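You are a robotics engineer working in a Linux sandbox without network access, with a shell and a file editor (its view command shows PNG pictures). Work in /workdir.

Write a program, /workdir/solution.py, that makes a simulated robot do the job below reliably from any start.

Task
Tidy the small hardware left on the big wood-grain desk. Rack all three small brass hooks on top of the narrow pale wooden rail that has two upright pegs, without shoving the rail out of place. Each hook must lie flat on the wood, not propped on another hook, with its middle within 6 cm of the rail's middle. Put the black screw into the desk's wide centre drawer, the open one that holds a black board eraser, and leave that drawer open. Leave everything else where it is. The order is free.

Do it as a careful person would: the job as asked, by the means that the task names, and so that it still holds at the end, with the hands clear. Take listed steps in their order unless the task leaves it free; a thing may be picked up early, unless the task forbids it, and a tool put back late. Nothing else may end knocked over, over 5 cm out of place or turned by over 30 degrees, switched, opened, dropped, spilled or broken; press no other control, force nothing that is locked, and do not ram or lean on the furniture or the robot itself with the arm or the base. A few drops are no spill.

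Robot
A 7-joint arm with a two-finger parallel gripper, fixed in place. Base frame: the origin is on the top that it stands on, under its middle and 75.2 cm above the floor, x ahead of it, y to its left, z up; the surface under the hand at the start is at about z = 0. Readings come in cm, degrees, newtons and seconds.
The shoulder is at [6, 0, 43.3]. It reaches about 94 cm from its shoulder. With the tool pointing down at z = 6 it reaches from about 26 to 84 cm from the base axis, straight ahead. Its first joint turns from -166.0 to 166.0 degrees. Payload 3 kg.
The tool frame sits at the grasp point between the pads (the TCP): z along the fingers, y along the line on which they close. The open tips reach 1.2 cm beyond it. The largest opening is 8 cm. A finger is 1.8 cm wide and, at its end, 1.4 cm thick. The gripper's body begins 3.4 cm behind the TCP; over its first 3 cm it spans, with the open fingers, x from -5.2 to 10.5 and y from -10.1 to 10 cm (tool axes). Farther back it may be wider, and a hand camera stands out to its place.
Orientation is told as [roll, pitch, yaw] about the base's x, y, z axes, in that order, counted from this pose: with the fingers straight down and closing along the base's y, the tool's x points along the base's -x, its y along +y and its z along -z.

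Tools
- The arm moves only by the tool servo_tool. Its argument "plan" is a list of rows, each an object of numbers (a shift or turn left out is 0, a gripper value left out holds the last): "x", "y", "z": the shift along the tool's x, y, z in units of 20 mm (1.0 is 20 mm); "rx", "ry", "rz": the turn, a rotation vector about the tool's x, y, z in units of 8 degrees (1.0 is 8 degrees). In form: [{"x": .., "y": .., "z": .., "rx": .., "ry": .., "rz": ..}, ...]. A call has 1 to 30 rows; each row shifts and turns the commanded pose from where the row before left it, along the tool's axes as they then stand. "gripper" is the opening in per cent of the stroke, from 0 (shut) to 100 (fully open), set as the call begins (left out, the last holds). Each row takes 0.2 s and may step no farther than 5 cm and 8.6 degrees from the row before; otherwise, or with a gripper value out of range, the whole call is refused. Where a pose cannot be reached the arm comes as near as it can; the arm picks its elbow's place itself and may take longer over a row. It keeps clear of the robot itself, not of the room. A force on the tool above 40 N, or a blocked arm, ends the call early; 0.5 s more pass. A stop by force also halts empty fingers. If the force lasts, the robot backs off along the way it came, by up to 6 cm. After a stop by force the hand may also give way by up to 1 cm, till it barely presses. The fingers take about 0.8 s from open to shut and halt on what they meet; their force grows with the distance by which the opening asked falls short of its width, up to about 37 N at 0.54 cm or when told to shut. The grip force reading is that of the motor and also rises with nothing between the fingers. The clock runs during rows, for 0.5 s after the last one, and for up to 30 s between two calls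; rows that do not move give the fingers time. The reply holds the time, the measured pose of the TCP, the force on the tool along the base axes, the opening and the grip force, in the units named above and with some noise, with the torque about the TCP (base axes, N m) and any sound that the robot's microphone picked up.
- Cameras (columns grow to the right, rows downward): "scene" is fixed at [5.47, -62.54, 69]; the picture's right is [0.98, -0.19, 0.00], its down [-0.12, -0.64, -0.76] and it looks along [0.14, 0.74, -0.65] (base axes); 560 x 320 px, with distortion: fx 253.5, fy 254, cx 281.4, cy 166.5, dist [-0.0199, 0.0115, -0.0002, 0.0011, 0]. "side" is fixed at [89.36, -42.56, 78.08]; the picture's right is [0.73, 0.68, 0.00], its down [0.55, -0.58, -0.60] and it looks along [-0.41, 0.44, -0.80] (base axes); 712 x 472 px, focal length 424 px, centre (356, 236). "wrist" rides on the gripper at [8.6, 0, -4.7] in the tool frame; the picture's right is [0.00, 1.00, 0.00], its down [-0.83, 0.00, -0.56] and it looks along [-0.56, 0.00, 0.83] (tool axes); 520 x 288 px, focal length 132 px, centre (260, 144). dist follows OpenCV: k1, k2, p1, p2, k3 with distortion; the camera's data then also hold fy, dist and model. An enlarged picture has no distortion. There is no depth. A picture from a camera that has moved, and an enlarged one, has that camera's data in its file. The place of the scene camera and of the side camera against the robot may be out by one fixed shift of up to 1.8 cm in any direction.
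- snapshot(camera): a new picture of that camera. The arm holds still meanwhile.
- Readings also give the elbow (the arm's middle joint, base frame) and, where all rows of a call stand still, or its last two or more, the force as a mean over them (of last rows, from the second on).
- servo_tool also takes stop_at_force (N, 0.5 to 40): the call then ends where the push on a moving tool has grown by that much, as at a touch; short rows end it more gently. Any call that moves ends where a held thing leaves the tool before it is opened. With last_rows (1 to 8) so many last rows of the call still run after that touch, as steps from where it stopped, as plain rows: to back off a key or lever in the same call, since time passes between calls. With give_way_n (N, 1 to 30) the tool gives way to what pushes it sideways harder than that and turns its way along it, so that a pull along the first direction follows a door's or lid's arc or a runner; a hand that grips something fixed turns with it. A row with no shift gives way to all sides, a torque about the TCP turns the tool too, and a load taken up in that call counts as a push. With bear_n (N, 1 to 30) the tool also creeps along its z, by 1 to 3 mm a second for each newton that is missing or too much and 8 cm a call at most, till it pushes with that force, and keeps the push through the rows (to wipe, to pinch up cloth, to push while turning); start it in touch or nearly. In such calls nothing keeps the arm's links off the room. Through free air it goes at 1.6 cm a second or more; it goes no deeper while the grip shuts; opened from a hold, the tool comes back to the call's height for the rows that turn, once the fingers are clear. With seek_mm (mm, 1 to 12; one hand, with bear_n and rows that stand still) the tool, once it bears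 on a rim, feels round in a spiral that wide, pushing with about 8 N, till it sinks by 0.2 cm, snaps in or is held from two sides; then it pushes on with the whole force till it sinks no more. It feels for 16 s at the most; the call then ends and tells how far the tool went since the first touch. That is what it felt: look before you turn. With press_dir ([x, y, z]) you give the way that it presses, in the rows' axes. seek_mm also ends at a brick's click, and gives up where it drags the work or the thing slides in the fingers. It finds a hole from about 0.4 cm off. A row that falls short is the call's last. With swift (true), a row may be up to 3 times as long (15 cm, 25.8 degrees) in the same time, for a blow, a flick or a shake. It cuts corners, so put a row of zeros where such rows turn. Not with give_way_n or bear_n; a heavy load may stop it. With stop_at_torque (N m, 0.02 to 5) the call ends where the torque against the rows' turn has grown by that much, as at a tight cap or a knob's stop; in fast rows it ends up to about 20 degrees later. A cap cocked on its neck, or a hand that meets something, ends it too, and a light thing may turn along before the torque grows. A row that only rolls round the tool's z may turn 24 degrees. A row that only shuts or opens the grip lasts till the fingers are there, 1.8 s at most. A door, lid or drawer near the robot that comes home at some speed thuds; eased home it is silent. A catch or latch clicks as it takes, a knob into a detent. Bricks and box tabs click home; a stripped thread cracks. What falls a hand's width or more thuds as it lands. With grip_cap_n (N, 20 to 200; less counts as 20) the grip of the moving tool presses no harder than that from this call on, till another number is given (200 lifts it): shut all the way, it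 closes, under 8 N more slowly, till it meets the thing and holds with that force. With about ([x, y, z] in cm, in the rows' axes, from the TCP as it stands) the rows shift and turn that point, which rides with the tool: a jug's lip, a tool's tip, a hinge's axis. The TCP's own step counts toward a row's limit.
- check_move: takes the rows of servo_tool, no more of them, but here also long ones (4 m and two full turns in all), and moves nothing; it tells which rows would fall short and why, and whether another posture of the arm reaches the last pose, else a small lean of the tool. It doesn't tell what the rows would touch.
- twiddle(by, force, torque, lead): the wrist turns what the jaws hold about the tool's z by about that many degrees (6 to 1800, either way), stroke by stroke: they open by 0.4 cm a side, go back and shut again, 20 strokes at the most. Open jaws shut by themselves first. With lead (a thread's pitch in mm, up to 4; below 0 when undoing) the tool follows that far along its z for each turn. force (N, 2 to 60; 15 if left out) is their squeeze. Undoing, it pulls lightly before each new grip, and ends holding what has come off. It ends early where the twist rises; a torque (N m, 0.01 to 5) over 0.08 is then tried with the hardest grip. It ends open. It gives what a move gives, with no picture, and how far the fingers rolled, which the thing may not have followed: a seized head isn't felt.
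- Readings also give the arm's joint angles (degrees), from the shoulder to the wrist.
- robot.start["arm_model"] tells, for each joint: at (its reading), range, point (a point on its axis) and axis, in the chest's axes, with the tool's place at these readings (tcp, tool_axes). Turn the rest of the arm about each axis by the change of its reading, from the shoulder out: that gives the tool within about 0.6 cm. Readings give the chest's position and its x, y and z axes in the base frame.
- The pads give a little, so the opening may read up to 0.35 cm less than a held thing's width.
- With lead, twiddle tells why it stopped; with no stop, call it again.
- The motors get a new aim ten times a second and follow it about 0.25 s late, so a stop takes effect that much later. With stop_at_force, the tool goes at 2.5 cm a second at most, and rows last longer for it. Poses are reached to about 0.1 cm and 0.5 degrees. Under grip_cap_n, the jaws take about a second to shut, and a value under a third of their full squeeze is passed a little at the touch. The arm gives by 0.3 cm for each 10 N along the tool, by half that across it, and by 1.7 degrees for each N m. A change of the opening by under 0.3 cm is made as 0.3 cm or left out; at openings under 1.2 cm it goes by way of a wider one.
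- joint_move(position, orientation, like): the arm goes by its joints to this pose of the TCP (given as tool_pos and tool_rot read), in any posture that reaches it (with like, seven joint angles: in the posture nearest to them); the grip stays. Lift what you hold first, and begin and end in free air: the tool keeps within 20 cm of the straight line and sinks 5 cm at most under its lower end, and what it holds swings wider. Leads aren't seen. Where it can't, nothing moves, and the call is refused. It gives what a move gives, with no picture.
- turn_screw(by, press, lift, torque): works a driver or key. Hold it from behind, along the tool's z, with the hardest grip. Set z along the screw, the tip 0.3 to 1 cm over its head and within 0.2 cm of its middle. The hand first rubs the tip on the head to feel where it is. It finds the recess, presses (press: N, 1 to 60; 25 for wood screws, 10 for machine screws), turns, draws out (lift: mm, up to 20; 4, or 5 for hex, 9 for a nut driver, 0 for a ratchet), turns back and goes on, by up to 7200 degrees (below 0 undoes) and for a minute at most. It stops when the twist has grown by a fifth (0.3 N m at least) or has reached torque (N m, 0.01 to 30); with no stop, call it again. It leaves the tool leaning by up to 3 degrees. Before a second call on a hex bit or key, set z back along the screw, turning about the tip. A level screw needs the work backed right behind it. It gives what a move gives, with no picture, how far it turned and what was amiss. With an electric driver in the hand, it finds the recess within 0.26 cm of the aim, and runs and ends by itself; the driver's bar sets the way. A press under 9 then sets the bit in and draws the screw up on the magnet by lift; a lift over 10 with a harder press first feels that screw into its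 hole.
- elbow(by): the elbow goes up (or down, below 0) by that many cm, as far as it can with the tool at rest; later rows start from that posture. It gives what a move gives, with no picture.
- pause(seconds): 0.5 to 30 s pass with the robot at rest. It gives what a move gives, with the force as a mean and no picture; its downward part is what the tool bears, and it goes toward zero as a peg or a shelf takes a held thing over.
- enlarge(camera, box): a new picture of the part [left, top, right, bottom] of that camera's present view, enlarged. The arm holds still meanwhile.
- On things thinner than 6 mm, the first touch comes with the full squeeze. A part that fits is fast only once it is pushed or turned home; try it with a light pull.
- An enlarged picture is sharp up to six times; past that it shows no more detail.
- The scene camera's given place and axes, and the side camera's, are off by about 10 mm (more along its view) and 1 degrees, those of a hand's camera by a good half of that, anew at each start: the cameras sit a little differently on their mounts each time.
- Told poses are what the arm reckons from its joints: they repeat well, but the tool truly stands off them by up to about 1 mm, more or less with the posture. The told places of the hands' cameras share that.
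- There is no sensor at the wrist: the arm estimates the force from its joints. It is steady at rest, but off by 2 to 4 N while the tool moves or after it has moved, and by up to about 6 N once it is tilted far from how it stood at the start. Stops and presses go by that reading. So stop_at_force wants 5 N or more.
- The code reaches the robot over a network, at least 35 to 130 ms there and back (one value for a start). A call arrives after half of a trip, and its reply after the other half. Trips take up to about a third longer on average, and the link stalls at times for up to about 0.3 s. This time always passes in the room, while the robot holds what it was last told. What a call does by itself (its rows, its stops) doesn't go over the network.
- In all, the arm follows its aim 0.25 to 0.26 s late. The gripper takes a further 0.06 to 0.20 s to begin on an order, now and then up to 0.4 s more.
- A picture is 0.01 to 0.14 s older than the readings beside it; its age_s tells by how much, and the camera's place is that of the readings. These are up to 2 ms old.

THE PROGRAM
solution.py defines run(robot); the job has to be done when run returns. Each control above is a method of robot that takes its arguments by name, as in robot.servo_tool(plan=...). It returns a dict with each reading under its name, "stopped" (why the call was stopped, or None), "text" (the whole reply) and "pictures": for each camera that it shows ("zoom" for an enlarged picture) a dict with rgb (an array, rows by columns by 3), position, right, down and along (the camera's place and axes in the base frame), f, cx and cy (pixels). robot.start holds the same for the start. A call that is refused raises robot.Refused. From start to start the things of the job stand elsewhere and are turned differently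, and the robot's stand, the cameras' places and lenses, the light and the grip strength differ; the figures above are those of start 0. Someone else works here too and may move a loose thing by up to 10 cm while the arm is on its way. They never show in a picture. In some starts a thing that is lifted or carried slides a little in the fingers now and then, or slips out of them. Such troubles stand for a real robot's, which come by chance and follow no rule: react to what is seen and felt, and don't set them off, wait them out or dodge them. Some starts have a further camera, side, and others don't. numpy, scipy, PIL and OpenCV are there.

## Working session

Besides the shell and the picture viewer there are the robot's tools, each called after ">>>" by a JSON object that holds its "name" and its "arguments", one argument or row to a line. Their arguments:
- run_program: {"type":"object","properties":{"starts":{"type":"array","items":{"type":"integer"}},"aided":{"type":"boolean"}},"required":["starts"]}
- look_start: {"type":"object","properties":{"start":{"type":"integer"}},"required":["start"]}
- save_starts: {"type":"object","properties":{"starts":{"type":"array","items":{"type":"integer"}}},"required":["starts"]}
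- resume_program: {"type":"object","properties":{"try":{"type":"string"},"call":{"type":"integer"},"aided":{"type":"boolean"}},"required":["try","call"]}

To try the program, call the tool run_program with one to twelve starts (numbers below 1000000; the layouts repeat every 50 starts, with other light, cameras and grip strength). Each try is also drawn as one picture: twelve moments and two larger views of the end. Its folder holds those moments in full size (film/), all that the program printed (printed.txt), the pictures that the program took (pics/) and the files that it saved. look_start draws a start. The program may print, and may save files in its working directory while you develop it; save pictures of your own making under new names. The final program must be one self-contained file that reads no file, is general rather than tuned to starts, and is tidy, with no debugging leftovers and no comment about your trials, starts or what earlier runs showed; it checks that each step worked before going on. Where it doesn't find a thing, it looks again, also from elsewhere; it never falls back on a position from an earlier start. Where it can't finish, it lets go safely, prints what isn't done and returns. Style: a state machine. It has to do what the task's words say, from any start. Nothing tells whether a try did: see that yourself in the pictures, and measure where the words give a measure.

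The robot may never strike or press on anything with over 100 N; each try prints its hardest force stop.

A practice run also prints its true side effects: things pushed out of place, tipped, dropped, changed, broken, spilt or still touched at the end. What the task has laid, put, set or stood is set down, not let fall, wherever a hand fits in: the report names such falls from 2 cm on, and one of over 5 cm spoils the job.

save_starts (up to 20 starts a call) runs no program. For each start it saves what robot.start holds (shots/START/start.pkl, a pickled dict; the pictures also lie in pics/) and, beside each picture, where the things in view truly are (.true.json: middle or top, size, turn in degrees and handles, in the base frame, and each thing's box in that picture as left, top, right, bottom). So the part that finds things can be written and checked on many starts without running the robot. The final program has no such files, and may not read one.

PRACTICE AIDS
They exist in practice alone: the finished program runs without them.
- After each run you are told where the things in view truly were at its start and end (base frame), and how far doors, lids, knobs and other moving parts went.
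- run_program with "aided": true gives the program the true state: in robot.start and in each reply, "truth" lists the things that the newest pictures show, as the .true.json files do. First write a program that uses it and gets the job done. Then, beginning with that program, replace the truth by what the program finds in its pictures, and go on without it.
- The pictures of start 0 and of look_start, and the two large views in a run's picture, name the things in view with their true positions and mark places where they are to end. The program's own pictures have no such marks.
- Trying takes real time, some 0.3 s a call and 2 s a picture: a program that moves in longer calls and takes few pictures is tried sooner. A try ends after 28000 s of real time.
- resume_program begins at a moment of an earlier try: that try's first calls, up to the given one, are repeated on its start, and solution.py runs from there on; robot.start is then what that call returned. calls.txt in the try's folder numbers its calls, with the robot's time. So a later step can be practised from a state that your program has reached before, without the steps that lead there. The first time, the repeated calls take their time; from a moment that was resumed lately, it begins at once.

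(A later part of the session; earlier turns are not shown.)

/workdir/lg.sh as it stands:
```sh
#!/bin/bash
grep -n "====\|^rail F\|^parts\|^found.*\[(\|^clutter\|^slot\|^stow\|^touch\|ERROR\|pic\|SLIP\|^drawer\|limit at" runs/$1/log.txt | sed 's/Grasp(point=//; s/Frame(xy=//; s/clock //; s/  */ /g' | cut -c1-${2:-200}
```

>>> {"name": "run_program", "arguments": {
  "starts": [18,20,21,24,25,26,27,29,31,34,37,39]
}}

```text
start 18: the program ran to its end; ended at 246 s after 137 calls; force stops 0; side effects: none; picture: runs/013_start18/film.png
truly, at the start (base frame, cm): cup hook middle [64.0, 4.6, 0.2], turned 30.0 degrees; dowel rail middle [43.2, 10.8, 1.5], turned 9.0 degrees; cup hook middle [46.0, -2.5, 0.2], turned -171.0 degrees; cup hook middle [39.8, -16.5, 0.2], turned -1.0 degrees; cabinet screw middle [29.2, -6.8, 0.5], turned 11.0 degrees; center drawer top [55.0, 20.0, -8.7], turned 180.0 degrees; right rail dowel middle [51.1, 12.1, 3.6], slid to 0.0 (shut 0.0, open 1.2); AAA battery middle [64.9, -7.0, 0.5], turned 180.0 degrees; left rail dowel middle [35.3, 9.5, 3.6], slid to 0.0 (shut 0.0, open 1.2); center drawer middle [55.0, 17.6, -8.2], slid to 24.0 (shut 0.0, open 30.0); board eraser middle [69.0, 22.0, -7.2], turned -172.0 degrees
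truly, at the end (base frame, cm): cup hook middle [39.0, 10.2, 3.2], turned 99.0 degrees; dowel rail middle [43.2, 10.8, 1.5], turned 9.0 degrees; cup hook middle [44.1, 11.0, 3.2], turned 10.0 degrees; cup hook middle [48.1, 11.7, 3.2], turned -80.0 degrees; cabinet screw middle [49.5, 27.8, -8.2], turned 91.0 degrees; center drawer top [55.0, 20.0, -8.7], turned 180.0 degrees; right rail dowel middle [51.1, 12.1, 3.6], slid to 0.0 (shut 0.0, open 1.2); board eraser middle [69.0, 22.0, -7.2], turned -172.0 degrees; center drawer middle [55.0, 17.6, -8.2], slid to 24.0 (shut 0.0, open 30.0); left rail dowel middle [35.3, 9.5, 3.6], slid to 0.0 (shut 0.0, open 1.2)
truly, parts that move: right rail dowel slides from 0 (shut) to 12 (open) mm: 0 at the start, 0 to 0 on the way, 0 at the end; left rail dowel slides from 0 (shut) to 12 (open) mm: 0 at the start, 0 to 0 on the way, 0 at the end; center drawer slides from 0 (shut) to 300 (open) mm: 240 at the start, 240 to 240 on the way, 240 at the end; right top drawer slides from 0 (shut) to 380 (open) mm: 98 at the start, 98 to 98 on the way, 98 at the end; right middle drawer slides from 0 (shut) to 380 (open) mm: 165 at the start, 165 to 165 on the way, 165 at the end
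Done: three hooks on the rail, the screw in the drawer.
FIND_DRAW:1 SURVEY:1 CHOOSE:7 LOCATE:4 PICK:4 STOW:1 CHECK_DRA:2 CHECK_RAI:4 RACK:3 slips 0 real 479

start 20: the program ran to its end; ended at 236 s after 140 calls; force stops 0; side effects: none; picture: runs/013_start20/film.png
truly, at the start (base frame, cm): cup hook middle [59.0, 28.0, 0.2], turned -173.0 degrees; dowel rail middle [47.3, 33.9, 1.5], turned -145.0 degrees; cup hook middle [39.3, 40.4, 0.2], turned 74.0 degrees; cup hook middle [24.2, 40.7, 0.2], turned 65.0 degrees; cabinet screw middle [29.6, 20.7, 0.5], turned 160.0 degrees; center drawer top [21.2, 49.5, -8.7], turned -135.0 degrees; right rail dowel middle [40.8, 29.3, 3.6], slid to 0.0 (shut 0.0, open 1.2); center drawer middle [22.8, 47.8, -8.2], slid to 24.0 (shut 0.0, open 30.0); board eraser middle [29.7, 60.8, -7.2], turned -127.0 degrees; left rail dowel middle [53.8, 38.5, 3.6], slid to 0.0 (shut 0.0, open 1.2)
truly, at the end (base frame, cm): cup hook middle [53.4, 35.1, 3.2], turned -54.0 degrees; dowel rail middle [56.3, 37.1, 1.5], turned -144.0 degrees; cup hook middle [59.2, 39.2, 3.2], turned -54.0 degrees; cup hook middle [56.2, 37.0, 3.2], turned -54.0 degrees; cabinet screw middle [15.8, 55.2, -8.2], turned 134.0 degrees; center drawer top [21.2, 49.5, -8.7], turned -135.0 degrees; board eraser middle [29.7, 60.8, -7.2], turned -127.0 degrees; center drawer middle [22.8, 47.9, -8.2], slid to 24.02 (shut 0.0, open 30.0)
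truly, parts that move: right rail dowel slides from 0 (shut) to 12 (open) mm: 0 at the start, 0 to 0 on the way, 0 at the end; center drawer slides from 0 (shut) to 300 (open) mm: 240 at the start, 240 to 240.2 on the way, 240.2 at the end; left rail dowel slides from 0 (shut) to 12 (open) mm: 0 at the start, 0 to 0 on the way, 0 at the end; right top drawer slides from 0 (shut) to 380 (open) mm: 98 at the start, 98 to 98 on the way, 98 at the end; left top drawer slides from 0 (shut) to 380 (open) mm: 78 at the start, 78 to 78 on the way, 78 at the end
Done: three hooks on the rail, the screw in the drawer.
FIND_DRAW:1 SURVEY:1 CHOOSE:7 LOCATE:4 PICK:4 STOW:1 CHECK_DRA:2 CHECK_RAI:4 RACK:3 slips 0 real 469

start 21: the program ran to its end; ended at 246 s after 146 calls; force stops 0; side effects: none; picture: runs/013_start21/film.png
truly, at the start (base frame, cm): cup hook middle [66.3, 49.2, 0.2], turned 146.0 degrees; dowel rail middle [68.0, 22.9, 1.5], turned 137.0 degrees; cup hook middle [68.4, 13.5, 0.2], turned 146.0 degrees; cup hook middle [44.2, -2.5, 0.2], turned 55.0 degrees; cabinet screw middle [62.9, 4.4, 0.5], turned 10.0 degrees; center drawer top [24.7, 53.0, -8.7], turned -135.0 degrees; left rail dowel middle [73.9, 17.5, 3.6], slid to 0.0 (shut 0.0, open 1.2); right rail dowel middle [62.1, 28.3, 3.6], slid to 0.0 (shut 0.0, open 1.2)
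truly, at the end (base frame, cm): cup hook middle [67.8, 30.4, 3.2], turned 45.0 degrees; dowel rail middle [70.2, 28.2, 1.5], turned 135.0 degrees; cup hook middle [72.7, 25.6, 3.2], turned 45.0 degrees; cabinet screw middle [19.5, 59.1, -8.2], turned 135.0 degrees; center drawer top [24.7, 53.0, -8.7], turned -135.0 degrees; board eraser middle [33.2, 64.3, -7.2], turned -127.0 degrees; center drawer middle [26.4, 51.4, -8.2], slid to 24.0 (shut 0.0, open 30.0)
truly, parts that move: left rail dowel slides from 0 (shut) to 12 (open) mm: 0 at the start, 0 to 0 on the way, 0 at the end; right rail dowel slides from 0 (shut) to 12 (open) mm: 0 at the start, 0 to 0 on the way, 0 at the end; center drawer slides from 0 (shut) to 300 (open) mm: 240 at the start, 240 to 240 on the way, 240 at the end; right top drawer slides from 0 (shut) to 380 (open) mm: 98 at the start, 98 to 98 on the way, 98 at the end; left top drawer slides from 0 (shut) to 380 (open) mm: 78 at the start, 78 to 78 on the way, 78 at the end
Done: three hooks on the rail, the screw in the drawer.
FIND_DRAW:1 SURVEY:1 CHOOSE:7 LOCATE:4 PICK:4 STOW:1 CHECK_DRA:2 CHECK_RAI:4 RACK:3 slips 0 real 476

start 24: the program ran to its end; ended at 235 s after 136 calls; force stops 0; side effects: none; picture: runs/013_start24/film.png
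truly, at the start (base frame, cm): cup hook middle [62.8, 13.8, 0.2], turned -141.0 degrees; dowel rail middle [53.8, -17.1, 1.5], turned 68.0 degrees; cup hook middle [48.6, 0.5, 0.2], turned -165.0 degrees; cup hook middle [31.8, -11.6, 0.2], turned -64.0 degrees; cabinet screw middle [22.7, -15.8, 0.5], turned 99.0 degrees; center drawer top [60.0, 25.0, -8.7], turned 180.0 degrees; left rail dowel middle [50.8, -24.5, 3.6], slid to 0.0 (shut 0.0, open 1.2); right rail dowel middle [56.8, -9.7, 3.6], slid to 0.0 (shut 0.0, open 1.2)
truly, at the end (base frame, cm): cup hook middle [52.4, -20.6, 3.2], turned 158.0 degrees; dowel rail middle [53.8, -17.1, 1.5], turned 68.0 degrees; cup hook middle [53.8, -17.2, 3.2], turned 158.0 degrees; cup hook middle [54.9, -14.1, 3.2], turned 158.0 degrees; cabinet screw middle [60.1, 31.1, -8.2], turned -90.0 degrees; center drawer top [60.0, 25.0, -8.7], turned 180.0 degrees; board eraser middle [74.0, 27.0, -7.2], turned -172.0 degrees; center drawer middle [60.0, 22.6, -8.2], slid to 24.0 (shut 0.0, open 30.0)
truly, parts that move: left rail dowel slides from 0 (shut) to 12 (open) mm: 0 at the start, 0 to 0 on the way, 0 at the end; right rail dowel slides from 0 (shut) to 12 (open) mm: 0 at the start, 0 to 0 on the way, 0 at the end; center drawer slides from 0 (shut) to 300 (open) mm: 240 at the start, 240 to 240 on the way, 240 at the end; right top drawer slides from 0 (shut) to 380 (open) mm: 98 at the start, 98 to 98 on the way, 98 at the end; right middle drawer slides from 0 (shut) to 380 (open) mm: 165 at the start, 165 to 165 on the way, 165 at the end
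Done: three hooks on the rail, the screw in the drawer.
FIND_DRAW:1 SURVEY:1 CHOOSE:7 LOCATE:4 PICK:4 STOW:1 CHECK_DRA:2 CHECK_RAI:4 RACK:3 slips 0 real 463

start 25: the program ran to its end; ended at 220 s after 135 calls; force stops 0; side effects: none; picture: runs/013_start25/film.png
truly, at the start (base frame, cm): cup hook middle [85.2, -1.0, 0.2], turned 42.0 degrees; dowel rail middle [65.4, -18.1, 1.5], turned -112.0 degrees; cup hook middle [69.8, -0.8, 0.2], turned -129.0 degrees; cup hook middle [44.1, 0.1, 0.2], turned -38.0 degrees; cabinet screw middle [45.8, 10.0, 0.5], turned -115.0 degrees; center drawer top [50.0, 20.0, -8.7], turned -180.0 degrees
truly, at the end (base frame, cm): cup hook middle [64.2, -21.5, 3.2], turned -22.0 degrees; dowel rail middle [65.5, -17.9, 1.5], turned -113.0 degrees; cup hook middle [66.6, -15.0, 3.2], turned -23.0 degrees; cup hook middle [65.4, -18.3, 3.2], turned -22.0 degrees; cabinet screw middle [50.5, 27.5, -8.2], turned -90.0 degrees; center drawer top [50.0, 20.0, -8.7], turned -180.0 degrees; board eraser middle [64.0, 22.0, -7.2], turned -172.0 degrees; center drawer middle [50.0, 17.7, -8.2], slid to 24.0 (shut 0.0, open 30.0)
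truly, parts that move: center drawer slides from 0 (shut) to 300 (open) mm: 240 at the start, 240 to 240 on the way, 240 at the end; left rail dowel slides from 0 (shut) to 12 (open) mm: 0 at the start, 0 to 0 on the way, 0 at the end; right rail dowel slides from 0 (shut) to 12 (open) mm: 0 at the start, 0 to 0 on the way, 0 at the end; left top drawer slides from 0 (shut) to 380 (open) mm: 78 at the start, 78 to 78 on the way, 78 at the end; left middle drawer slides from 0 (shut) to 380 (open) mm: 170 at the start, 170 to 170 on the way, 170 at the end
Done: three hooks on the rail, the screw in the drawer.
FIND_DRAW:1 SURVEY:1 CHOOSE:7 LOCATE:4 PICK:4 STOW:1 CHECK_DRA:2 CHECK_RAI:4 RACK:3 slips 0 real 460

start 26: the program ran to its end; ended at 229 s after 135 calls; force stops 0; side effects: none; picture: runs/013_start26/film.png
truly, at the start (base frame, cm): cup hook middle [56.4, 52.7, 0.2], turned 150.0 degrees; dowel rail middle [57.7, 25.5, 1.5], turned 42.0 degrees; cup hook middle [50.1, 41.4, 0.2], turned 83.0 degrees; cup hook middle [38.4, 13.9, 0.2], turned -106.0 degrees; cabinet screw middle [44.2, 34.2, 0.5], turned 43.0 degrees; center drawer top [24.7, 53.0, -8.7], turned -135.0 degrees; center drawer middle [26.4, 51.4, -8.2], slid to 24.0 (shut 0.0, open 30.0); board eraser middle [33.2, 64.4, -7.2], turned -127.0 degrees
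truly, at the end (base frame, cm): cup hook middle [57.6, 25.5, 3.2], turned 132.0 degrees; dowel rail middle [57.7, 25.5, 1.5], turned 42.0 degrees; cup hook middle [60.3, 27.8, 3.2], turned 132.0 degrees; cup hook middle [54.9, 23.2, 3.2], turned 132.0 degrees; cabinet screw middle [19.5, 58.9, -8.2], turned 136.0 degrees; center drawer top [24.7, 53.0, -8.7], turned -135.0 degrees; center drawer middle [26.4, 51.4, -8.2], slid to 24.0 (shut 0.0, open 30.0); board eraser middle [33.2, 64.4, -7.2], turned -127.0 degrees
truly, parts that move: center drawer slides from 0 (shut) to 300 (open) mm: 240 at the start, 240 to 240 on the way, 240 at the end; right rail dowel slides from 0 (shut) to 12 (open) mm: 0 at the start, 0 to 0 on the way, 0 at the end; left rail dowel slides from 0 (shut) to 12 (open) mm: 0 at the start, 0 to 0 on the way, 0 at the end; right top drawer slides from 0 (shut) to 380 (open) mm: 98 at the start, 98 to 98 on the way, 98 at the end; left top drawer slides from 0 (shut) to 380 (open) mm: 78 at the start, 78 to 78 on the way, 78 at the end; left middle drawer slides from 0 (shut) to 380 (open) mm: 170 at the start, 170 to 170 on the way, 170 at the end
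Done: three hooks on the rail, the screw in the drawer.
FIND_DRAW:1 SURVEY:1 CHOOSE:7 LOCATE:4 PICK:4 STOW:1 CHECK_DRA:2 CHECK_RAI:4 RACK:3 slips 0 real 451

start 27: the program ran to its end; ended at 244 s after 143 calls; force stops 1, the hardest at 40 N; side effects: none; picture: runs/013_start27/film.png
truly, at the start (base frame, cm): cup hook middle [44.0, 47.3, 0.2], turned 42.0 degrees; dowel rail middle [74.7, 23.3, 1.5], turned -32.0 degrees; cup hook middle [47.7, 28.7, 0.2], turned -130.0 degrees; cup hook middle [37.6, 13.1, 0.2], turned -54.0 degrees; cabinet screw middle [24.6, -10.3, 0.5], turned -175.0 degrees; center drawer top [21.2, 49.5, -8.7], turned -135.0 degrees; center drawer middle [22.9, 47.8, -8.2], slid to 24.0 (shut 0.0, open 30.0); board eraser middle [29.7, 60.8, -7.2], turned -127.0 degrees; AAA battery middle [65.2, 36.6, 0.5], turned -135.0 degrees
truly, at the end (base frame, cm): cup hook middle [77.4, 21.7, 3.2], turned 58.0 degrees; dowel rail middle [74.7, 23.3, 1.5], turned -32.0 degrees; cup hook middle [71.6, 25.2, 3.2], turned -122.0 degrees; cup hook middle [74.3, 23.3, 3.2], turned -122.0 degrees; cabinet screw middle [18.2, 53.0, -8.2], turned -45.0 degrees; center drawer top [21.2, 49.5, -8.7], turned -135.0 degrees; board eraser middle [29.7, 60.8, -7.2], turned -127.0 degrees; center drawer middle [22.9, 47.8, -8.2], slid to 24.0 (shut 0.0, open 30.0)
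truly, parts that move: center drawer slides from 0 (shut) to 300 (open) mm: 240 at the start, 240 to 240 on the way, 240 at the end; right rail dowel slides from 0 (shut) to 12 (open) mm: 0 at the start, 0 to 0 on the way, 0 at the end; left rail dowel slides from 0 (shut) to 12 (open) mm: 0 at the start, 0 to 0 on the way, 0 at the end; right top drawer slides from 0 (shut) to 380 (open) mm: 98 at the start, 98 to 98 on the way, 98 at the end; left top drawer slides from 0 (shut) to 380 (open) mm: 78 at the start, 78 to 78 on the way, 78 at the end
Done: three hooks on the rail, the screw in the drawer.
FIND_DRAW:1 SURVEY:1 CHOOSE:7 LOCATE:4 PICK:4 STOW:1 CHECK_DRA:2 CHECK_RAI:4 RACK:3 slips 0 real 498

start 29: the program ran to its end; ended at 227 s after 135 calls; force stops 1, the hardest at 40 N; side effects: none; picture: runs/013_start29/film.png
truly, at the start (base frame, cm): cup hook middle [44.7, 62.7, 0.2], turned -64.0 degrees; dowel rail middle [42.6, 34.2, 1.5], turned -86.0 degrees; cup hook middle [27.1, 43.4, 0.2], turned -158.0 degrees; cup hook middle [17.0, 34.4, 0.2], turned 55.0 degrees; cabinet screw middle [24.5, 11.6, 0.5], turned -143.0 degrees; center drawer top [24.7, 53.0, -8.7], turned -135.0 degrees; right rail dowel middle [43.1, 26.2, 3.6], slid to 0.0 (shut 0.0, open 1.2); left rail dowel middle [42.0, 42.2, 3.6], slid to 0.0 (shut 0.0, open 1.2)
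truly, at the end (base frame, cm): cup hook middle [42.1, 37.7, 3.2], turned -176.0 degrees; dowel rail middle [42.6, 34.3, 1.5], turned -86.0 degrees; cup hook middle [42.8, 30.8, 3.2], turned -176.0 degrees; cup hook middle [42.5, 34.3, 3.2], turned -176.0 degrees; cabinet screw middle [19.5, 59.1, -8.2], turned 136.0 degrees; center drawer top [24.7, 53.0, -8.7], turned -135.0 degrees; board eraser middle [33.2, 64.3, -7.2], turned -127.0 degrees; center drawer middle [26.4, 51.4, -8.2], slid to 24.0 (shut 0.0, open 30.0); left rail dowel middle [42.0, 42.3, 3.6], slid to 0.0 (shut 0.0, open 1.2); AAA battery middle [49.8, 59.1, 0.5], turned -135.0 degrees
truly, parts that move: right rail dowel slides from 0 (shut) to 12 (open) mm: 0 at the start, 0 to 0 on the way, 0 at the end; left rail dowel slides from 0 (shut) to 12 (open) mm: 0 at the start, 0 to 0 on the way, 0 at the end; center drawer slides from 0 (shut) to 300 (open) mm: 240 at the start, 240 to 240 on the way, 240 at the end; right top drawer slides from 0 (shut) to 380 (open) mm: 98 at the start, 98 to 98 on the way, 98 at the end; right middle drawer slides from 0 (shut) to 380 (open) mm: 165 at the start, 165 to 165 on the way, 165 at the end; left top drawer slides from 0 (shut) to 380 (open) mm: 78 at the start, 78 to 78 on the way, 78 at the end; left middle drawer slides from 0 (shut) to 380 (open) mm: 170 at the start, 170 to 170 on the way, 170 at the end
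Done: three hooks on the rail, the screw in the drawer.
FIND_DRAW:1 SURVEY:1 CHOOSE:7 LOCATE:4 PICK:4 STOW:1 CHECK_DRA:2 CHECK_RAI:4 RACK:3 slips 0 real 475

start 31: the program ran to its end; ended at 242 s after 138 calls; force stops 0; side effects: none; picture: runs/013_start31/film.png
truly, at the start (base frame, cm): cup hook middle [80.5, 31.5, 0.2], turned 175.0 degrees; dowel rail middle [52.4, 6.4, 1.5], turned 56.0 degrees; cup hook middle [47.0, 28.1, 0.2], turned 125.0 degrees; cup hook middle [29.1, 20.2, 0.2], turned 68.0 degrees; cabinet screw middle [13.7, 40.6, 0.5], turned 101.0 degrees; center drawer top [35.0, 50.0, -8.7], turned -180.0 degrees; center drawer middle [35.0, 47.7, -8.2], slid to 24.0 (shut 0.0, open 30.0); board eraser middle [49.0, 52.0, -7.2], turned -172.0 degrees
truly, at the end (base frame, cm): cup hook middle [54.3, 9.0, 3.2], turned -33.0 degrees; dowel rail middle [52.5, 6.5, 1.5], turned 56.0 degrees; cup hook middle [50.7, 3.4, 3.2], turned -34.0 degrees; cup hook middle [52.6, 6.2, 3.2], turned -34.0 degrees; cabinet screw middle [35.2, 57.8, -8.2], turned 88.0 degrees; center drawer top [35.0, 50.0, -8.7], turned -180.0 degrees; board eraser middle [49.0, 52.0, -7.2], turned -172.0 degrees; center drawer middle [35.0, 47.7, -8.2], slid to 24.01 (shut 0.0, open 30.0)
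truly, parts that move: center drawer slides from 0 (shut) to 300 (open) mm: 240 at the start, 240 to 240.1 on the way, 240.1 at the end; left rail dowel slides from 0 (shut) to 12 (open) mm: 0 at the start, 0 to 0 on the way, 0 at the end; right rail dowel slides from 0 (shut) to 12 (open) mm: 0 at the start, 0 to 0 on the way, 0 at the end; right top drawer slides from 0 (shut) to 380 (open) mm: 98 at the start, 98 to 98 on the way, 98 at the end; right middle drawer slides from 0 (shut) to 380 (open) mm: 165 at the start, 165 to 165 on the way, 165 at the end; left top drawer slides from 0 (shut) to 380 (open) mm: 78 at the start, 78 to 78 on the way, 78 at the end; left middle drawer slides from 0 (shut) to 380 (open) mm: 170 at the start, 170 to 170 on the way, 170 at the end
Done: three hooks on the rail, the screw in the drawer.
FIND_DRAW:1 SURVEY:1 CHOOSE:7 LOCATE:4 PICK:4 STOW:1 CHECK_DRA:2 CHECK_RAI:4 RACK:3 slips 0 real 475

start 34: the program ran to its end; ended at 213 s after 131 calls; force stops 0; side effects: none; picture: runs/013_start34/film.png
truly, at the start (base frame, cm): cup hook middle [67.2, 40.4, 0.2], turned 64.0 degrees; dowel rail middle [57.3, 25.7, 1.5], turned -173.0 degrees; cup hook middle [59.9, 14.0, 0.2], turned 54.0 degrees; cup hook middle [25.1, 37.3, 0.2], turned -164.0 degrees; cabinet screw middle [35.3, 48.0, 0.5], turned 61.0 degrees; center drawer top [60.0, 55.0, -8.7], turned -180.0 degrees; right top drawer middle [6.5, 36.2, -10.3], slid to 9.8 (shut 0.0, open 38.0)
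truly, at the end (base frame, cm): cup hook middle [57.8, 25.8, 3.2], turned 97.0 degrees; dowel rail middle [57.4, 25.7, 1.5], turned -173.0 degrees; cup hook middle [61.0, 26.3, 3.2], turned 97.0 degrees; cup hook middle [54.5, 25.6, 3.2], turned 97.0 degrees; cabinet screw middle [45.0, 60.3, -8.2], turned -110.0 degrees; center drawer top [60.0, 55.0, -8.7], turned -180.0 degrees; right rail dowel middle [49.5, 24.7, 3.6], slid to 0.0 (shut 0.0, open 1.2); left rail dowel middle [65.4, 26.7, 3.6], slid to 0.0 (shut 0.0, open 1.2); AAA battery middle [76.5, 28.0, 0.5], turned -180.0 degrees; center drawer middle [60.0, 52.7, -8.2], slid to 24.0 (shut 0.0, open 30.0); board eraser middle [74.0, 57.0, -7.2], turned -172.0 degrees
truly, parts that move: right top drawer slides from 0 (shut) to 380 (open) mm: 98 at the start, 98 to 98 on the way, 98 at the end; center drawer slides from 0 (shut) to 300 (open) mm: 240 at the start, 240 to 240 on the way, 240 at the end; left rail dowel slides from 0 (shut) to 12 (open) mm: 0 at the start, 0 to 0 on the way, 0 at the end; right rail dowel slides from 0 (shut) to 12 (open) mm: 0 at the start, 0 to 0 on the way, 0 at the end; right middle drawer slides from 0 (shut) to 380 (open) mm: 165 at the start, 165 to 165 on the way, 165 at the end
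Done: three hooks on the rail, the screw in the drawer.
FIND_DRAW:1 SURVEY:1 CHOOSE:6 LOCATE:4 PICK:4 RACK:3 CHECK_RAI:4 STOW:1 CHECK_DRA:1 slips 0 real 429

start 37: the program ran to its end; ended at 286 s after 168 calls; force stops 0; side effects: none; picture: runs/013_start37/film.png
truly, at the start (base frame, cm): cup hook middle [63.0, 59.7, 0.2], turned -20.0 degrees; dowel rail middle [44.1, 40.7, 1.5], turned -135.0 degrees; cup hook middle [37.8, 54.2, 0.2], turned -45.0 degrees; cup hook middle [28.0, 27.6, 0.2], turned 24.0 degrees; cabinet screw middle [35.3, 48.6, 0.5], turned -83.0 degrees; center drawer top [28.3, 56.6, -8.7], turned -135.0 degrees; left rail dowel middle [49.8, 46.4, 3.6], slid to 0.0 (shut 0.0, open 1.2); right rail dowel middle [38.5, 35.1, 3.6], slid to 0.0 (shut 0.0, open 1.2); AAA battery middle [55.4, 60.5, 0.5], turned -135.0 degrees; center drawer middle [29.9, 54.9, -8.2], slid to 24.0 (shut 0.0, open 30.0)
truly, at the end (base frame, cm): cup hook middle [44.1, 40.7, 3.2], turned 135.0 degrees; dowel rail middle [44.1, 40.7, 1.5], turned -135.0 degrees; cup hook middle [41.9, 38.3, 3.2], turned 135.0 degrees; cup hook middle [46.5, 43.2, 3.2], turned 135.0 degrees; cabinet screw middle [23.2, 62.2, -8.2], turned -45.0 degrees; center drawer top [28.3, 56.6, -8.7], turned -135.0 degrees; board eraser middle [36.8, 67.9, -7.2], turned -127.0 degrees; center drawer middle [29.9, 54.9, -8.2], slid to 24.0 (shut 0.0, open 30.0); left rail dowel middle [49.7, 46.4, 3.6], slid to 0.0 (shut 0.0, open 1.2); right rail dowel middle [38.4, 35.0, 3.6], slid to 0.0 (shut 0.0, open 1.2); AAA battery middle [55.4, 60.5, 0.5], turned -135.0 degrees
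truly, parts that move: left rail dowel slides from 0 (shut) to 12 (open) mm: 0 at the start, 0 to 0 on the way, 0 at the end; right rail dowel slides from 0 (shut) to 12 (open) mm: 0 at the start, 0 to 0 on the way, 0 at the end; center drawer slides from 0 (shut) to 300 (open) mm: 240 at the start, 240 to 240 on the way, 240 at the end; right top drawer slides from 0 (shut) to 380 (open) mm: 98 at the start, 98 to 98 on the way, 98 at the end; right middle drawer slides from 0 (shut) to 380 (open) mm: 165 at the start, 165 to 165 on the way, 165 at the end; left top drawer slides from 0 (shut) to 380 (open) mm: 78 at the start, 78 to 78 on the way, 78 at the end; left middle drawer slides from 0 (shut) to 380 (open) mm: 170 at the start, 170 to 170 on the way, 170 at the end
Done: three hooks on the rail, the screw in the drawer.
FIND_DRAW:1 SURVEY:2 CHOOSE:8 LOCATE:4 PICK:4 STOW:1 CHECK_DRA:3 CHECK_RAI:4 RACK:3 slips 0 real 589

start 39: the program ran to its end; ended at 302 s after 183 calls; force stops 0; side effects: none; picture: runs/013_start39/film.png
truly, at the start (base frame, cm): cup hook middle [45.0, 55.7, 0.2], turned -132.0 degrees; dowel rail middle [38.3, 31.4, 1.5], turned -66.0 degrees; cup hook middle [23.2, 40.3, 0.2], turned 136.0 degrees; cup hook middle [10.6, 32.6, 0.2], turned -61.0 degrees; cabinet screw middle [17.5, 26.7, 0.5], turned -104.0 degrees; center drawer top [17.7, 53.0, -8.7], turned -135.0 degrees; right rail dowel middle [41.6, 24.1, 3.6], slid to 0.0 (shut 0.0, open 1.2); left rail dowel middle [35.0, 38.7, 3.6], slid to 0.0 (shut 0.0, open 1.2)
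truly, at the end (base frame, cm): cup hook middle [43.5, 29.0, 3.2], turned -156.0 degrees; dowel rail middle [43.4, 29.1, 1.5], turned -65.0 degrees; cup hook middle [41.8, 32.3, 3.2], turned -156.0 degrees; cup hook middle [44.8, 25.9, 3.2], turned -155.0 degrees; cabinet screw middle [7.1, 56.0, -8.2], turned 135.0 degrees; center drawer top [17.7, 53.0, -8.7], turned -135.0 degrees; left rail dowel middle [40.0, 36.4, 3.6], slid to 0.0 (shut 0.0, open 1.2); right rail dowel middle [46.7, 21.8, 3.6], slid to 0.0 (shut 0.0, open 1.2); AAA battery middle [43.1, 58.7, 0.5], turned -135.0 degrees
truly, parts that move: right rail dowel slides from 0 (shut) to 12 (open) mm: 0 at the start, 0 to 0 on the way, 0 at the end; left rail dowel slides from 0 (shut) to 12 (open) mm: 0 at the start, 0 to 0 on the way, 0 at the end; center drawer slides from 0 (shut) to 300 (open) mm: 240 at the start, 240 to 240 on the way, 240 at the end; right top drawer slides from 0 (shut) to 380 (open) mm: 98 at the start, 98 to 98 on the way, 98 at the end; left top drawer slides from 0 (shut) to 380 (open) mm: 78 at the start, 78 to 78 on the way, 78 at the end; left middle drawer slides from 0 (shut) to 380 (open) mm: 170 at the start, 170 to 170 on the way, 170 at the end
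Done: three hooks on the rail, the screw in the drawer.
FIND_DRAW:1 SURVEY:1 CHOOSE:7 LOCATE:5 PICK:5 STOW:2 RECOVER:3 SEARCH:3 RACK:3 CHECK_RAI:4 CHECK_DRA:1 slips 0 real 603
```

```bash
cd /workdir; ./lg.sh 013_start21 250 | grep "found 3\|slot\|^.*rail (" | tail -8; echo; ./lg.sh 013_start37 330 | grep "parts\|SURVEY"; echo; grep -n "" runs/013_start39/log.txt | sed -n '/LOCATE/,$p' | sed 's/  */ /g' | grep -v "ranked\|\[pic\|steps" | head -100 | cut -c1-240
```

```text
238:slot (([-0.29, 0. ]), (-90.0), 0, ([ 69.49, 27.03, 4.25, 405.26, 0. , 0. ]))
256:rail ([70.16, 28.18]), yaw=(135.27327405032452))
257:found 3.0 [('hook', ([72.65, 25.52]), 406, 1, 0.99), ('hook', ([70.37, 28.02]), 406, 1, 0.96)]
287:rail ([70.19, 28.16]), yaw=(135.28138397437112))
288:found 3.0 [('hook', ([72.65, 25.56]), 405, 1, 0.99), ('hook', ([70.38, 28.05]), 405, 1, 0.97)]
291:slot (([ 3.24, -0. ]), (-90.0), -20, ([ 66.89, 29.43, 4.48, 405.28, -14.07, -14.21]))
309:rail ([70.21, 28.11]), yaw=(135.26575302420474))
310:found 3.0 [('hook', ([72.67, 25.5 ]), 405, 1, 0.99), ('hook', ([67.71, 30.24]), 405, 1, 0.99), ('hook', ([70.39, 27.99]), 405, 1, 0.96)]

22:==== SURVEY 18
66:parts [('screw', ([35.28, 48.44]), 98, 0.0, 1.0), ('hook', ([27.98, 27.48]), 23, 0.0, 0.98), ('hook', ([62.91, 59.46]), 340, 0.0, 0.98), ('hook', ([37.79, 53.99]), 317, 0.0, 0.97)]
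238:==== SURVEY 188
284:parts [('screw', ([23.25, 61.98]), 135, -8.7, 1.0), ('hook', ([46.61, 43.05]), 135, 3.0, 0.99), ('hook', ([37.82, 53.99]), 316, 0.0, 0.98), ('hook', ([44.22, 40.55]), 135, 3.0, 0.98), ('screw', ([55.7 , 60.16]), 44, 0.0, 0.61)]

78:==== LOCATE clock 55
80:go [ 17.66 27.79 8.82 255.77 -1.23 -4.85]
81: t68.4 [ 17.58 27.77 8.87 -104.21 -1.37 -4.6 ] w7.99 F [ 0.4 0.6 -0.3] q [ 88 36 -30 140 -126 -20 -67] 
83:found 0.0 [('screw', ([17.63, 27. ]), 256, 1, 0.88)]
85:check [ 17.63 27. 1.44 256.43 -3.52 -14.58] d 32.7 spin 190 every row is in reach
86:clutter 0 hold (Grasp(point=(0, 0), closing=90, width=0.85, cost=0.0, skew=0), 0, 15, (2.4000000000000004), ([ 17.63, 27. , 1.44, 256.43, -3.52, -14.58]))
87:==== PICK clock 68
88:go [ 17.63 27. 8.87 256.43 -3.52 -14.58]
89: t70.7 [ 17.64 26.93 8.92 -103.41 -3.6 -14.67] w2.38 F [0.8 0.1 1.8] q [ 96 45 -34 131 -138 -33 -50] {'gripper': (30.000000000000004)} 
90: t74.1 [ 17.59 27.04 2.05 -103.4 -3.5 -14.69] w2.38 F [ 0.5 -0.6 -0.8] q [ 89 54 -27 126 -133 -27 -54] {'stop_at_force': 10} 
91:go [ 17.63 27. 2.04 256.43 -3.52 -14.58]
92: t75.1 [ 17.62 26.99 2.05 -103.9 -3.63 -14.66] w2.38 F [ 0.2 -0.3 -0.9] q [ 88 54 -27 126 -133 -27 -54] 
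93: t78.2 [ 17.72 27. 1.43 -103.4 -3.5 -14.69] w2.38 F [-0.1 0. 0.2] q [ 88 55 -26 125 -133 -27 -54] {'stop_at_force': 5} stopped in row 12: the force on the tool changed by as much as was asked; the commanded pose now lies on the row's lin
94:touch True [ 0.09 -0. -0.01] early 0.00
95: t79.6 [ 17.72 27. 1.43 -103.4 -3.5 -14.69] w0.78 F [0. 0.2 0.4] q [ 88 55 -26 125 -133 -27 -54] {'gripper': 0} 
96: t80.8 [ 17.72 27. 1.43 -103.4 -3.5 -14.69] w0.78 F [-0.1 0.3 0.3] q [ 88 55 -26 125 -133 -27 -54] 
97:go [ 17.72 27. 9.01 -103.4 -3.5 -14.69]
98: t82.4 [ 17.67 27.02 9.04 -103.41 -3.55 -14.47] w0.78 F [0.2 0.4 0.9] q [ 96 45 -34 131 -139 -33 -50] 
99:==== STOW clock 82
101:check [ 12.38 59.28 -7.45 135.17 -0. 0. ] d 59.0 spin 51 would fall short: row 6, 8, 10, 12, 14, 16, 18 (row 6: joint 5, 6 at its end (1 is at the shoulder); short by 1.0 cm and 3.0 degrees; another posture of the arm reaches the last p
103:check [ 10.26 57.15 -7.45 135.17 -0. 0. ] d 57.1 spin 49 would fall short: row 8, 10, 12, 15, 18 (row 8: joint 5, 6 at its end (1 is at the shoulder); short by 1.9 cm and 7.0 degrees; another posture of the arm reaches the last pose)
105:check [ 14.49 61.41 -7.45 135.17 -0. 0. ] d 61.1 spin 53 would fall short: row 6, 8, 10, 12, 14, 16, 18 (row 6: joint 5, 6 at its end (1 is at the shoulder); short by 2.1 cm and 7.0 degrees; another posture of the arm reaches the last p
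107:check [ 8.15 55.03 -7.45 135.17 -0. 0. ] d 55.2 spin 47 would fall short: row 10, 13, 16 (row 10: joint 5, 6 at its end (1 is at the shoulder); short by 1.8 cm and 7.0 degrees; another posture of the arm reaches the last pose)
109:check [ 11.45 60.2 -7.31 135.17 -7.09 7.05] d 58.4 spin 50 would fall short: row 9, 12, 15, 18 (row 9: joint 5, 6 at its end (1 is at the shoulder); short by 1.1 cm and 3.0 degrees; another posture of the arm reaches the last pose)
111:check [ 6.03 52.9 -7.45 135.17 -0. 0. ] d 53.4 spin 45 would fall short: row 13, 16, 19 (row 13: joint 5, 6 at its end (1 is at the shoulder); short by 1.6 cm and 7.0 degrees; another posture of the arm reaches the last pose)
113:check [ 10.46 61.19 -7.26 135.17 -10.64 10.58] d 58.7 spin 49 would fall short: row 12, 15, 18 (row 12: joint 5, 6 at its end (1 is at the shoulder); short by 2.1 cm and 7.0 degrees; another posture of the arm reaches the last pose)
115:check [ 9.34 58.07 -7.31 135.17 -7.09 7.05] d 56.5 spin 48 would fall short: row 13, 17 (row 13: joint 5, 6 at its end (1 is at the shoulder); short by 2.0 cm and 7.0 degrees; another posture of the arm reaches the last pose)
117:check [ 13.57 62.33 -7.31 135.17 -7.09 7.05] d 60.5 spin 52 would fall short: row 7, 9, 11, 13, 15, 17 (row 7: joint 5, 6 at its end (1 is at the shoulder); short by 1.1 cm and 3.0 degrees; another posture of the arm reaches the last po
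119:check [ 8.35 59.06 -7.26 135.17 -10.64 10.58] d 56.7 spin 47 would fall short: row 17 (row 17: joint 5, 6 at its end (1 is at the shoulder); short by 1.1 cm and 4.0 degrees; another posture of the arm reaches the last pose)
121:check [ 3.92 50.77 -7.45 135.17 -0. 0. ] d 51.7 spin 43 would fall short: row 17 (row 17: joint 5, 6 at its end (1 is at the shoulder); short by 1.6 cm and 7.0 degrees; another posture of the arm reaches the last pose)
123:check [ 12.58 63.31 -7.26 135.17 -10.64 10.58] d 60.7 spin 51 would fall short: row 9, 12, 15, 18 (row 9: joint 5, 6 at its end (1 is at the shoulder); short by 2.2 cm and 7.0 degrees; another posture of the arm reaches the last pose)
124:stow None
125:==== RECOVER clock 82
126:go [ 17.67 27.02 12. -103.41 -3.55 -14.47]
127: t90.9 [ 17.7 27. 11.99 -103.5 -3.48 -14.49] w0.78 F [ 0.1 -2. 1.2] q [ 92 38 -30 131 -151 -33 -38] 
128:go [ 17.63 27. 9.01 256.43 -3.52 -14.58]
129: t91.9 [ 17.67 26.96 9.05 -103.51 -3.55 -14.37] w0.78 F [0. 0.5 0.2] q [ 89 42 -27 130 -149 -30 -40] 
130: t95.3 [ 17.56 26.98 2.04 -103.4 -3.45 -14.49] w0.78 F [ 1.1 -1.1 1.1] q [ 83 52 -21 124 -144 -25 -43] {'stop_at_force': 10} 
131:go [ 17.63 27. 2.04 256.43 -3.52 -14.58]
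132: t96.3 [ 17.64 26.99 2.09 -103.47 -3.37 -14.92] w0.78 F [ 1.4 -1.1 1.3] q [ 84 53 -21 124 -144 -25 -43] 
133: t100.0 [ 17.71 27.03 1.44 -104. -3.6 -14.46] w0.78 F [ 2.5 -0.6 1.5] q [ 83 54 -20 123 -144 -25 -43] {'stop_at_force': 5} stopped in row 16: the force on the tool changed by as much as was asked; the commanded pose now lies on the row'
134:touch True [ 0.08 0.03 -0. ] early 0.00
135: t101.1 [ 17.71 27.04 1.44 -103.9 -3.58 -14.46] w2.38 F [ 2.5 -0.5 1.2] q [ 83 54 -20 123 -144 -25 -43] {'gripper': (30.000000000000004)} 
136:go [ 17.71 27.04 8.05 -103.9 -3.58 -14.46]
137: t102.7 [ 17.66 27.06 8.06 -103.9 -3.58 -14.46] w2.38 F [-0.1 -0.1 1.3] q [ 88 44 -26 129 -147 -30 -41] 
138: t104.2 [ 17.66 27.06 8.05 -103.9 -3.58 -14.46] w7.99 F [ 0. -0.1 1.3] q [ 88 44 -26 129 -147 -30 -41] {'gripper': 100.0} 
139:==== SEARCH clock 104
140: t105.0 [ 17.66 27.06 8.05 -103.9 -3.58 -14.46] w7.99 F [ 0. -0.1 1.3] q [ 88 44 -26 129 -147 -30 -41] {'gripper': 100.0} 
142:go [ 18.13 28.16 18. -103.9 -3.58 -14.46]
143: t106.1 [ 17.92 27.48 13.42 -104.07 -3.31 -14.02] w7.99 F [ 0.6 -0.3 0.6] q [ 85 34 -20 130 -164 -33 -24] 
144:ERROR Traceback (most recent call last):
145: File "solution.py", line 1280, in run
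146: state = getattr(self, state.name.lower())()
147: File "solution.py", line 1433, in search
148: view = self.camera.inspect(box_points(region, (14.0, 16.0), 0.0), 26.0)
149: File "solution.py", line 1121, in inspect
150: self.arm.travel(self.vantage(points, z), lowest)
151: ~~~~~~~~~~~~~~~^^^^^^^^^^^^^^^^^^^^^^^^^^^^^^^^^
152: File "solution.py", line 1009, in travel
153: self.go(*self.climb(here, 18.0))
154: ~~~~~~~^^^^^^^^^^^^^^^^^^^^^^^^^
155: File "solution.py", line 1001, in go
156: raise Hindered
157:<run_path>.Hindered
158:
159:==== RECOVER clock 106
160:go [ 17.92 27.48 15.42 -104.07 -3.31 -14.02]
161: t107.0 [ 17.84 27.37 14.27 -104. -3.39 -13.58] w7.99 F [ 1.1 -0.1 0.8] q [ 85 33 -21 131 -164 -33 -24] 
162:==== SEARCH clock 107
163: t107.8 [ 17.83 27.37 14.26 -104. -3.39 -13.58] w7.99 F [ 1.2 -0.2 0.9] q [ 85 33 -21 131 -164 -33 -24] {'gripper': 100.0} 
165:go [ 17.83 27.37 18. -104. -3.39 -13.58]
166: t108.6 [ 17.84 27.35 14.68 -104.05 -2.95 -13.39] w7.99 F [ 0.9 -0.5 0.9] q [ 86 32 -21 132 -164 -33 -24] 
167:ERROR Traceback (most recent call last):
168: File "solution.py", line 1280, in run
169: state = getattr(self, state.name.lower())()
170: File "solution.py", line 1433, in search
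171: view = self.camera.inspect(box_points(region, (14.0, 16.0), 0.0), 26.0)
172: File "solution.py", line 1121, in inspect
173: self.arm.travel(self.vantage(points, z), lowest)
174: ~~~~~~~~~~~~~~~^^^^^^^^^^^^^^^^^^^^^^^^^^^^^^^^^
175: File "solution.py", line 1009, in travel
176: self.go(*self.climb(here, 18.0))
177: ~~~~~~~^^^^^^^^^^^^^^^^^^^^^^^^^
178: File "solution.py", line 1001, in go
179: raise Hindered
180:<run_path>.Hindered
181:
182:==== RECOVER clock 109
183:go [ 17.84 27.35 16.68 -104.05 -2.95 -13.39]
184: t109.5 [ 17.77 27.25 15. -103.99 -3.12 -12.93] w7.99 F [ 0.5 -1.8 1.1] q [ 86 31 -21 132 -164 -33 -24] 
185:==== SEARCH clock 110
186: t110.3 [ 17.77 27.26 15. -103.99 -3.12 -12.93] w7.99 F [ 0.5 -1.9 1.1] q [ 86 31 -21 132 -164 -33 -24] {'gripper': 100.0} 
188:go [ 17.77 27.26 18. -103.99 -3.12 -12.93]
189: t111.1 [ 17.71 27.14 15.43 -104.08 -2.87 -12.27] w7.99 F [ 1.3 -0.9 1. ] q [ 86 30 -22 133 -165 -32 -24] 
190: t115.8 [ 20.48 33.58 26.02 66.67 -6.12 -13.7 ] w7.99 F [ 1.5 0.8 -0.6] q [ 70 -6 -4 152 0 49 0] {'joint_move': ([ 67., -6., 0., 152., 0., 49., -0.])} 
191:go [ 20.47 33.57 26. 66.69 -5.94 -13.78]
192: t116.9 [ 20.48 33.58 25.99 66.67 -6.12 -13.7 ] w7.99 F [ 1.5 0.9 -0.7] q [ 70 -6 -4 152 0 49 0] 
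195: t119.6 [ 49.64 32.45 17.99 28.1 -13.23 -7.07] w7.99 F [0.5 0.6 1.8] q [ 35 29 2 116 2 50 7] {'joint_move': ([ 37., 29., 0., 116., 0., 50., 9.])} 
196:go [ 49.63 32.44 8.55 27.93 -13.25 -7.03]
197: t121.6 [ 49.71 32.41 8.58 27.7 -13.19 -6.93] w7.99 F [-0.4 -0.4 2.2] q [ 34 41 2 113 2 41 7] 
```

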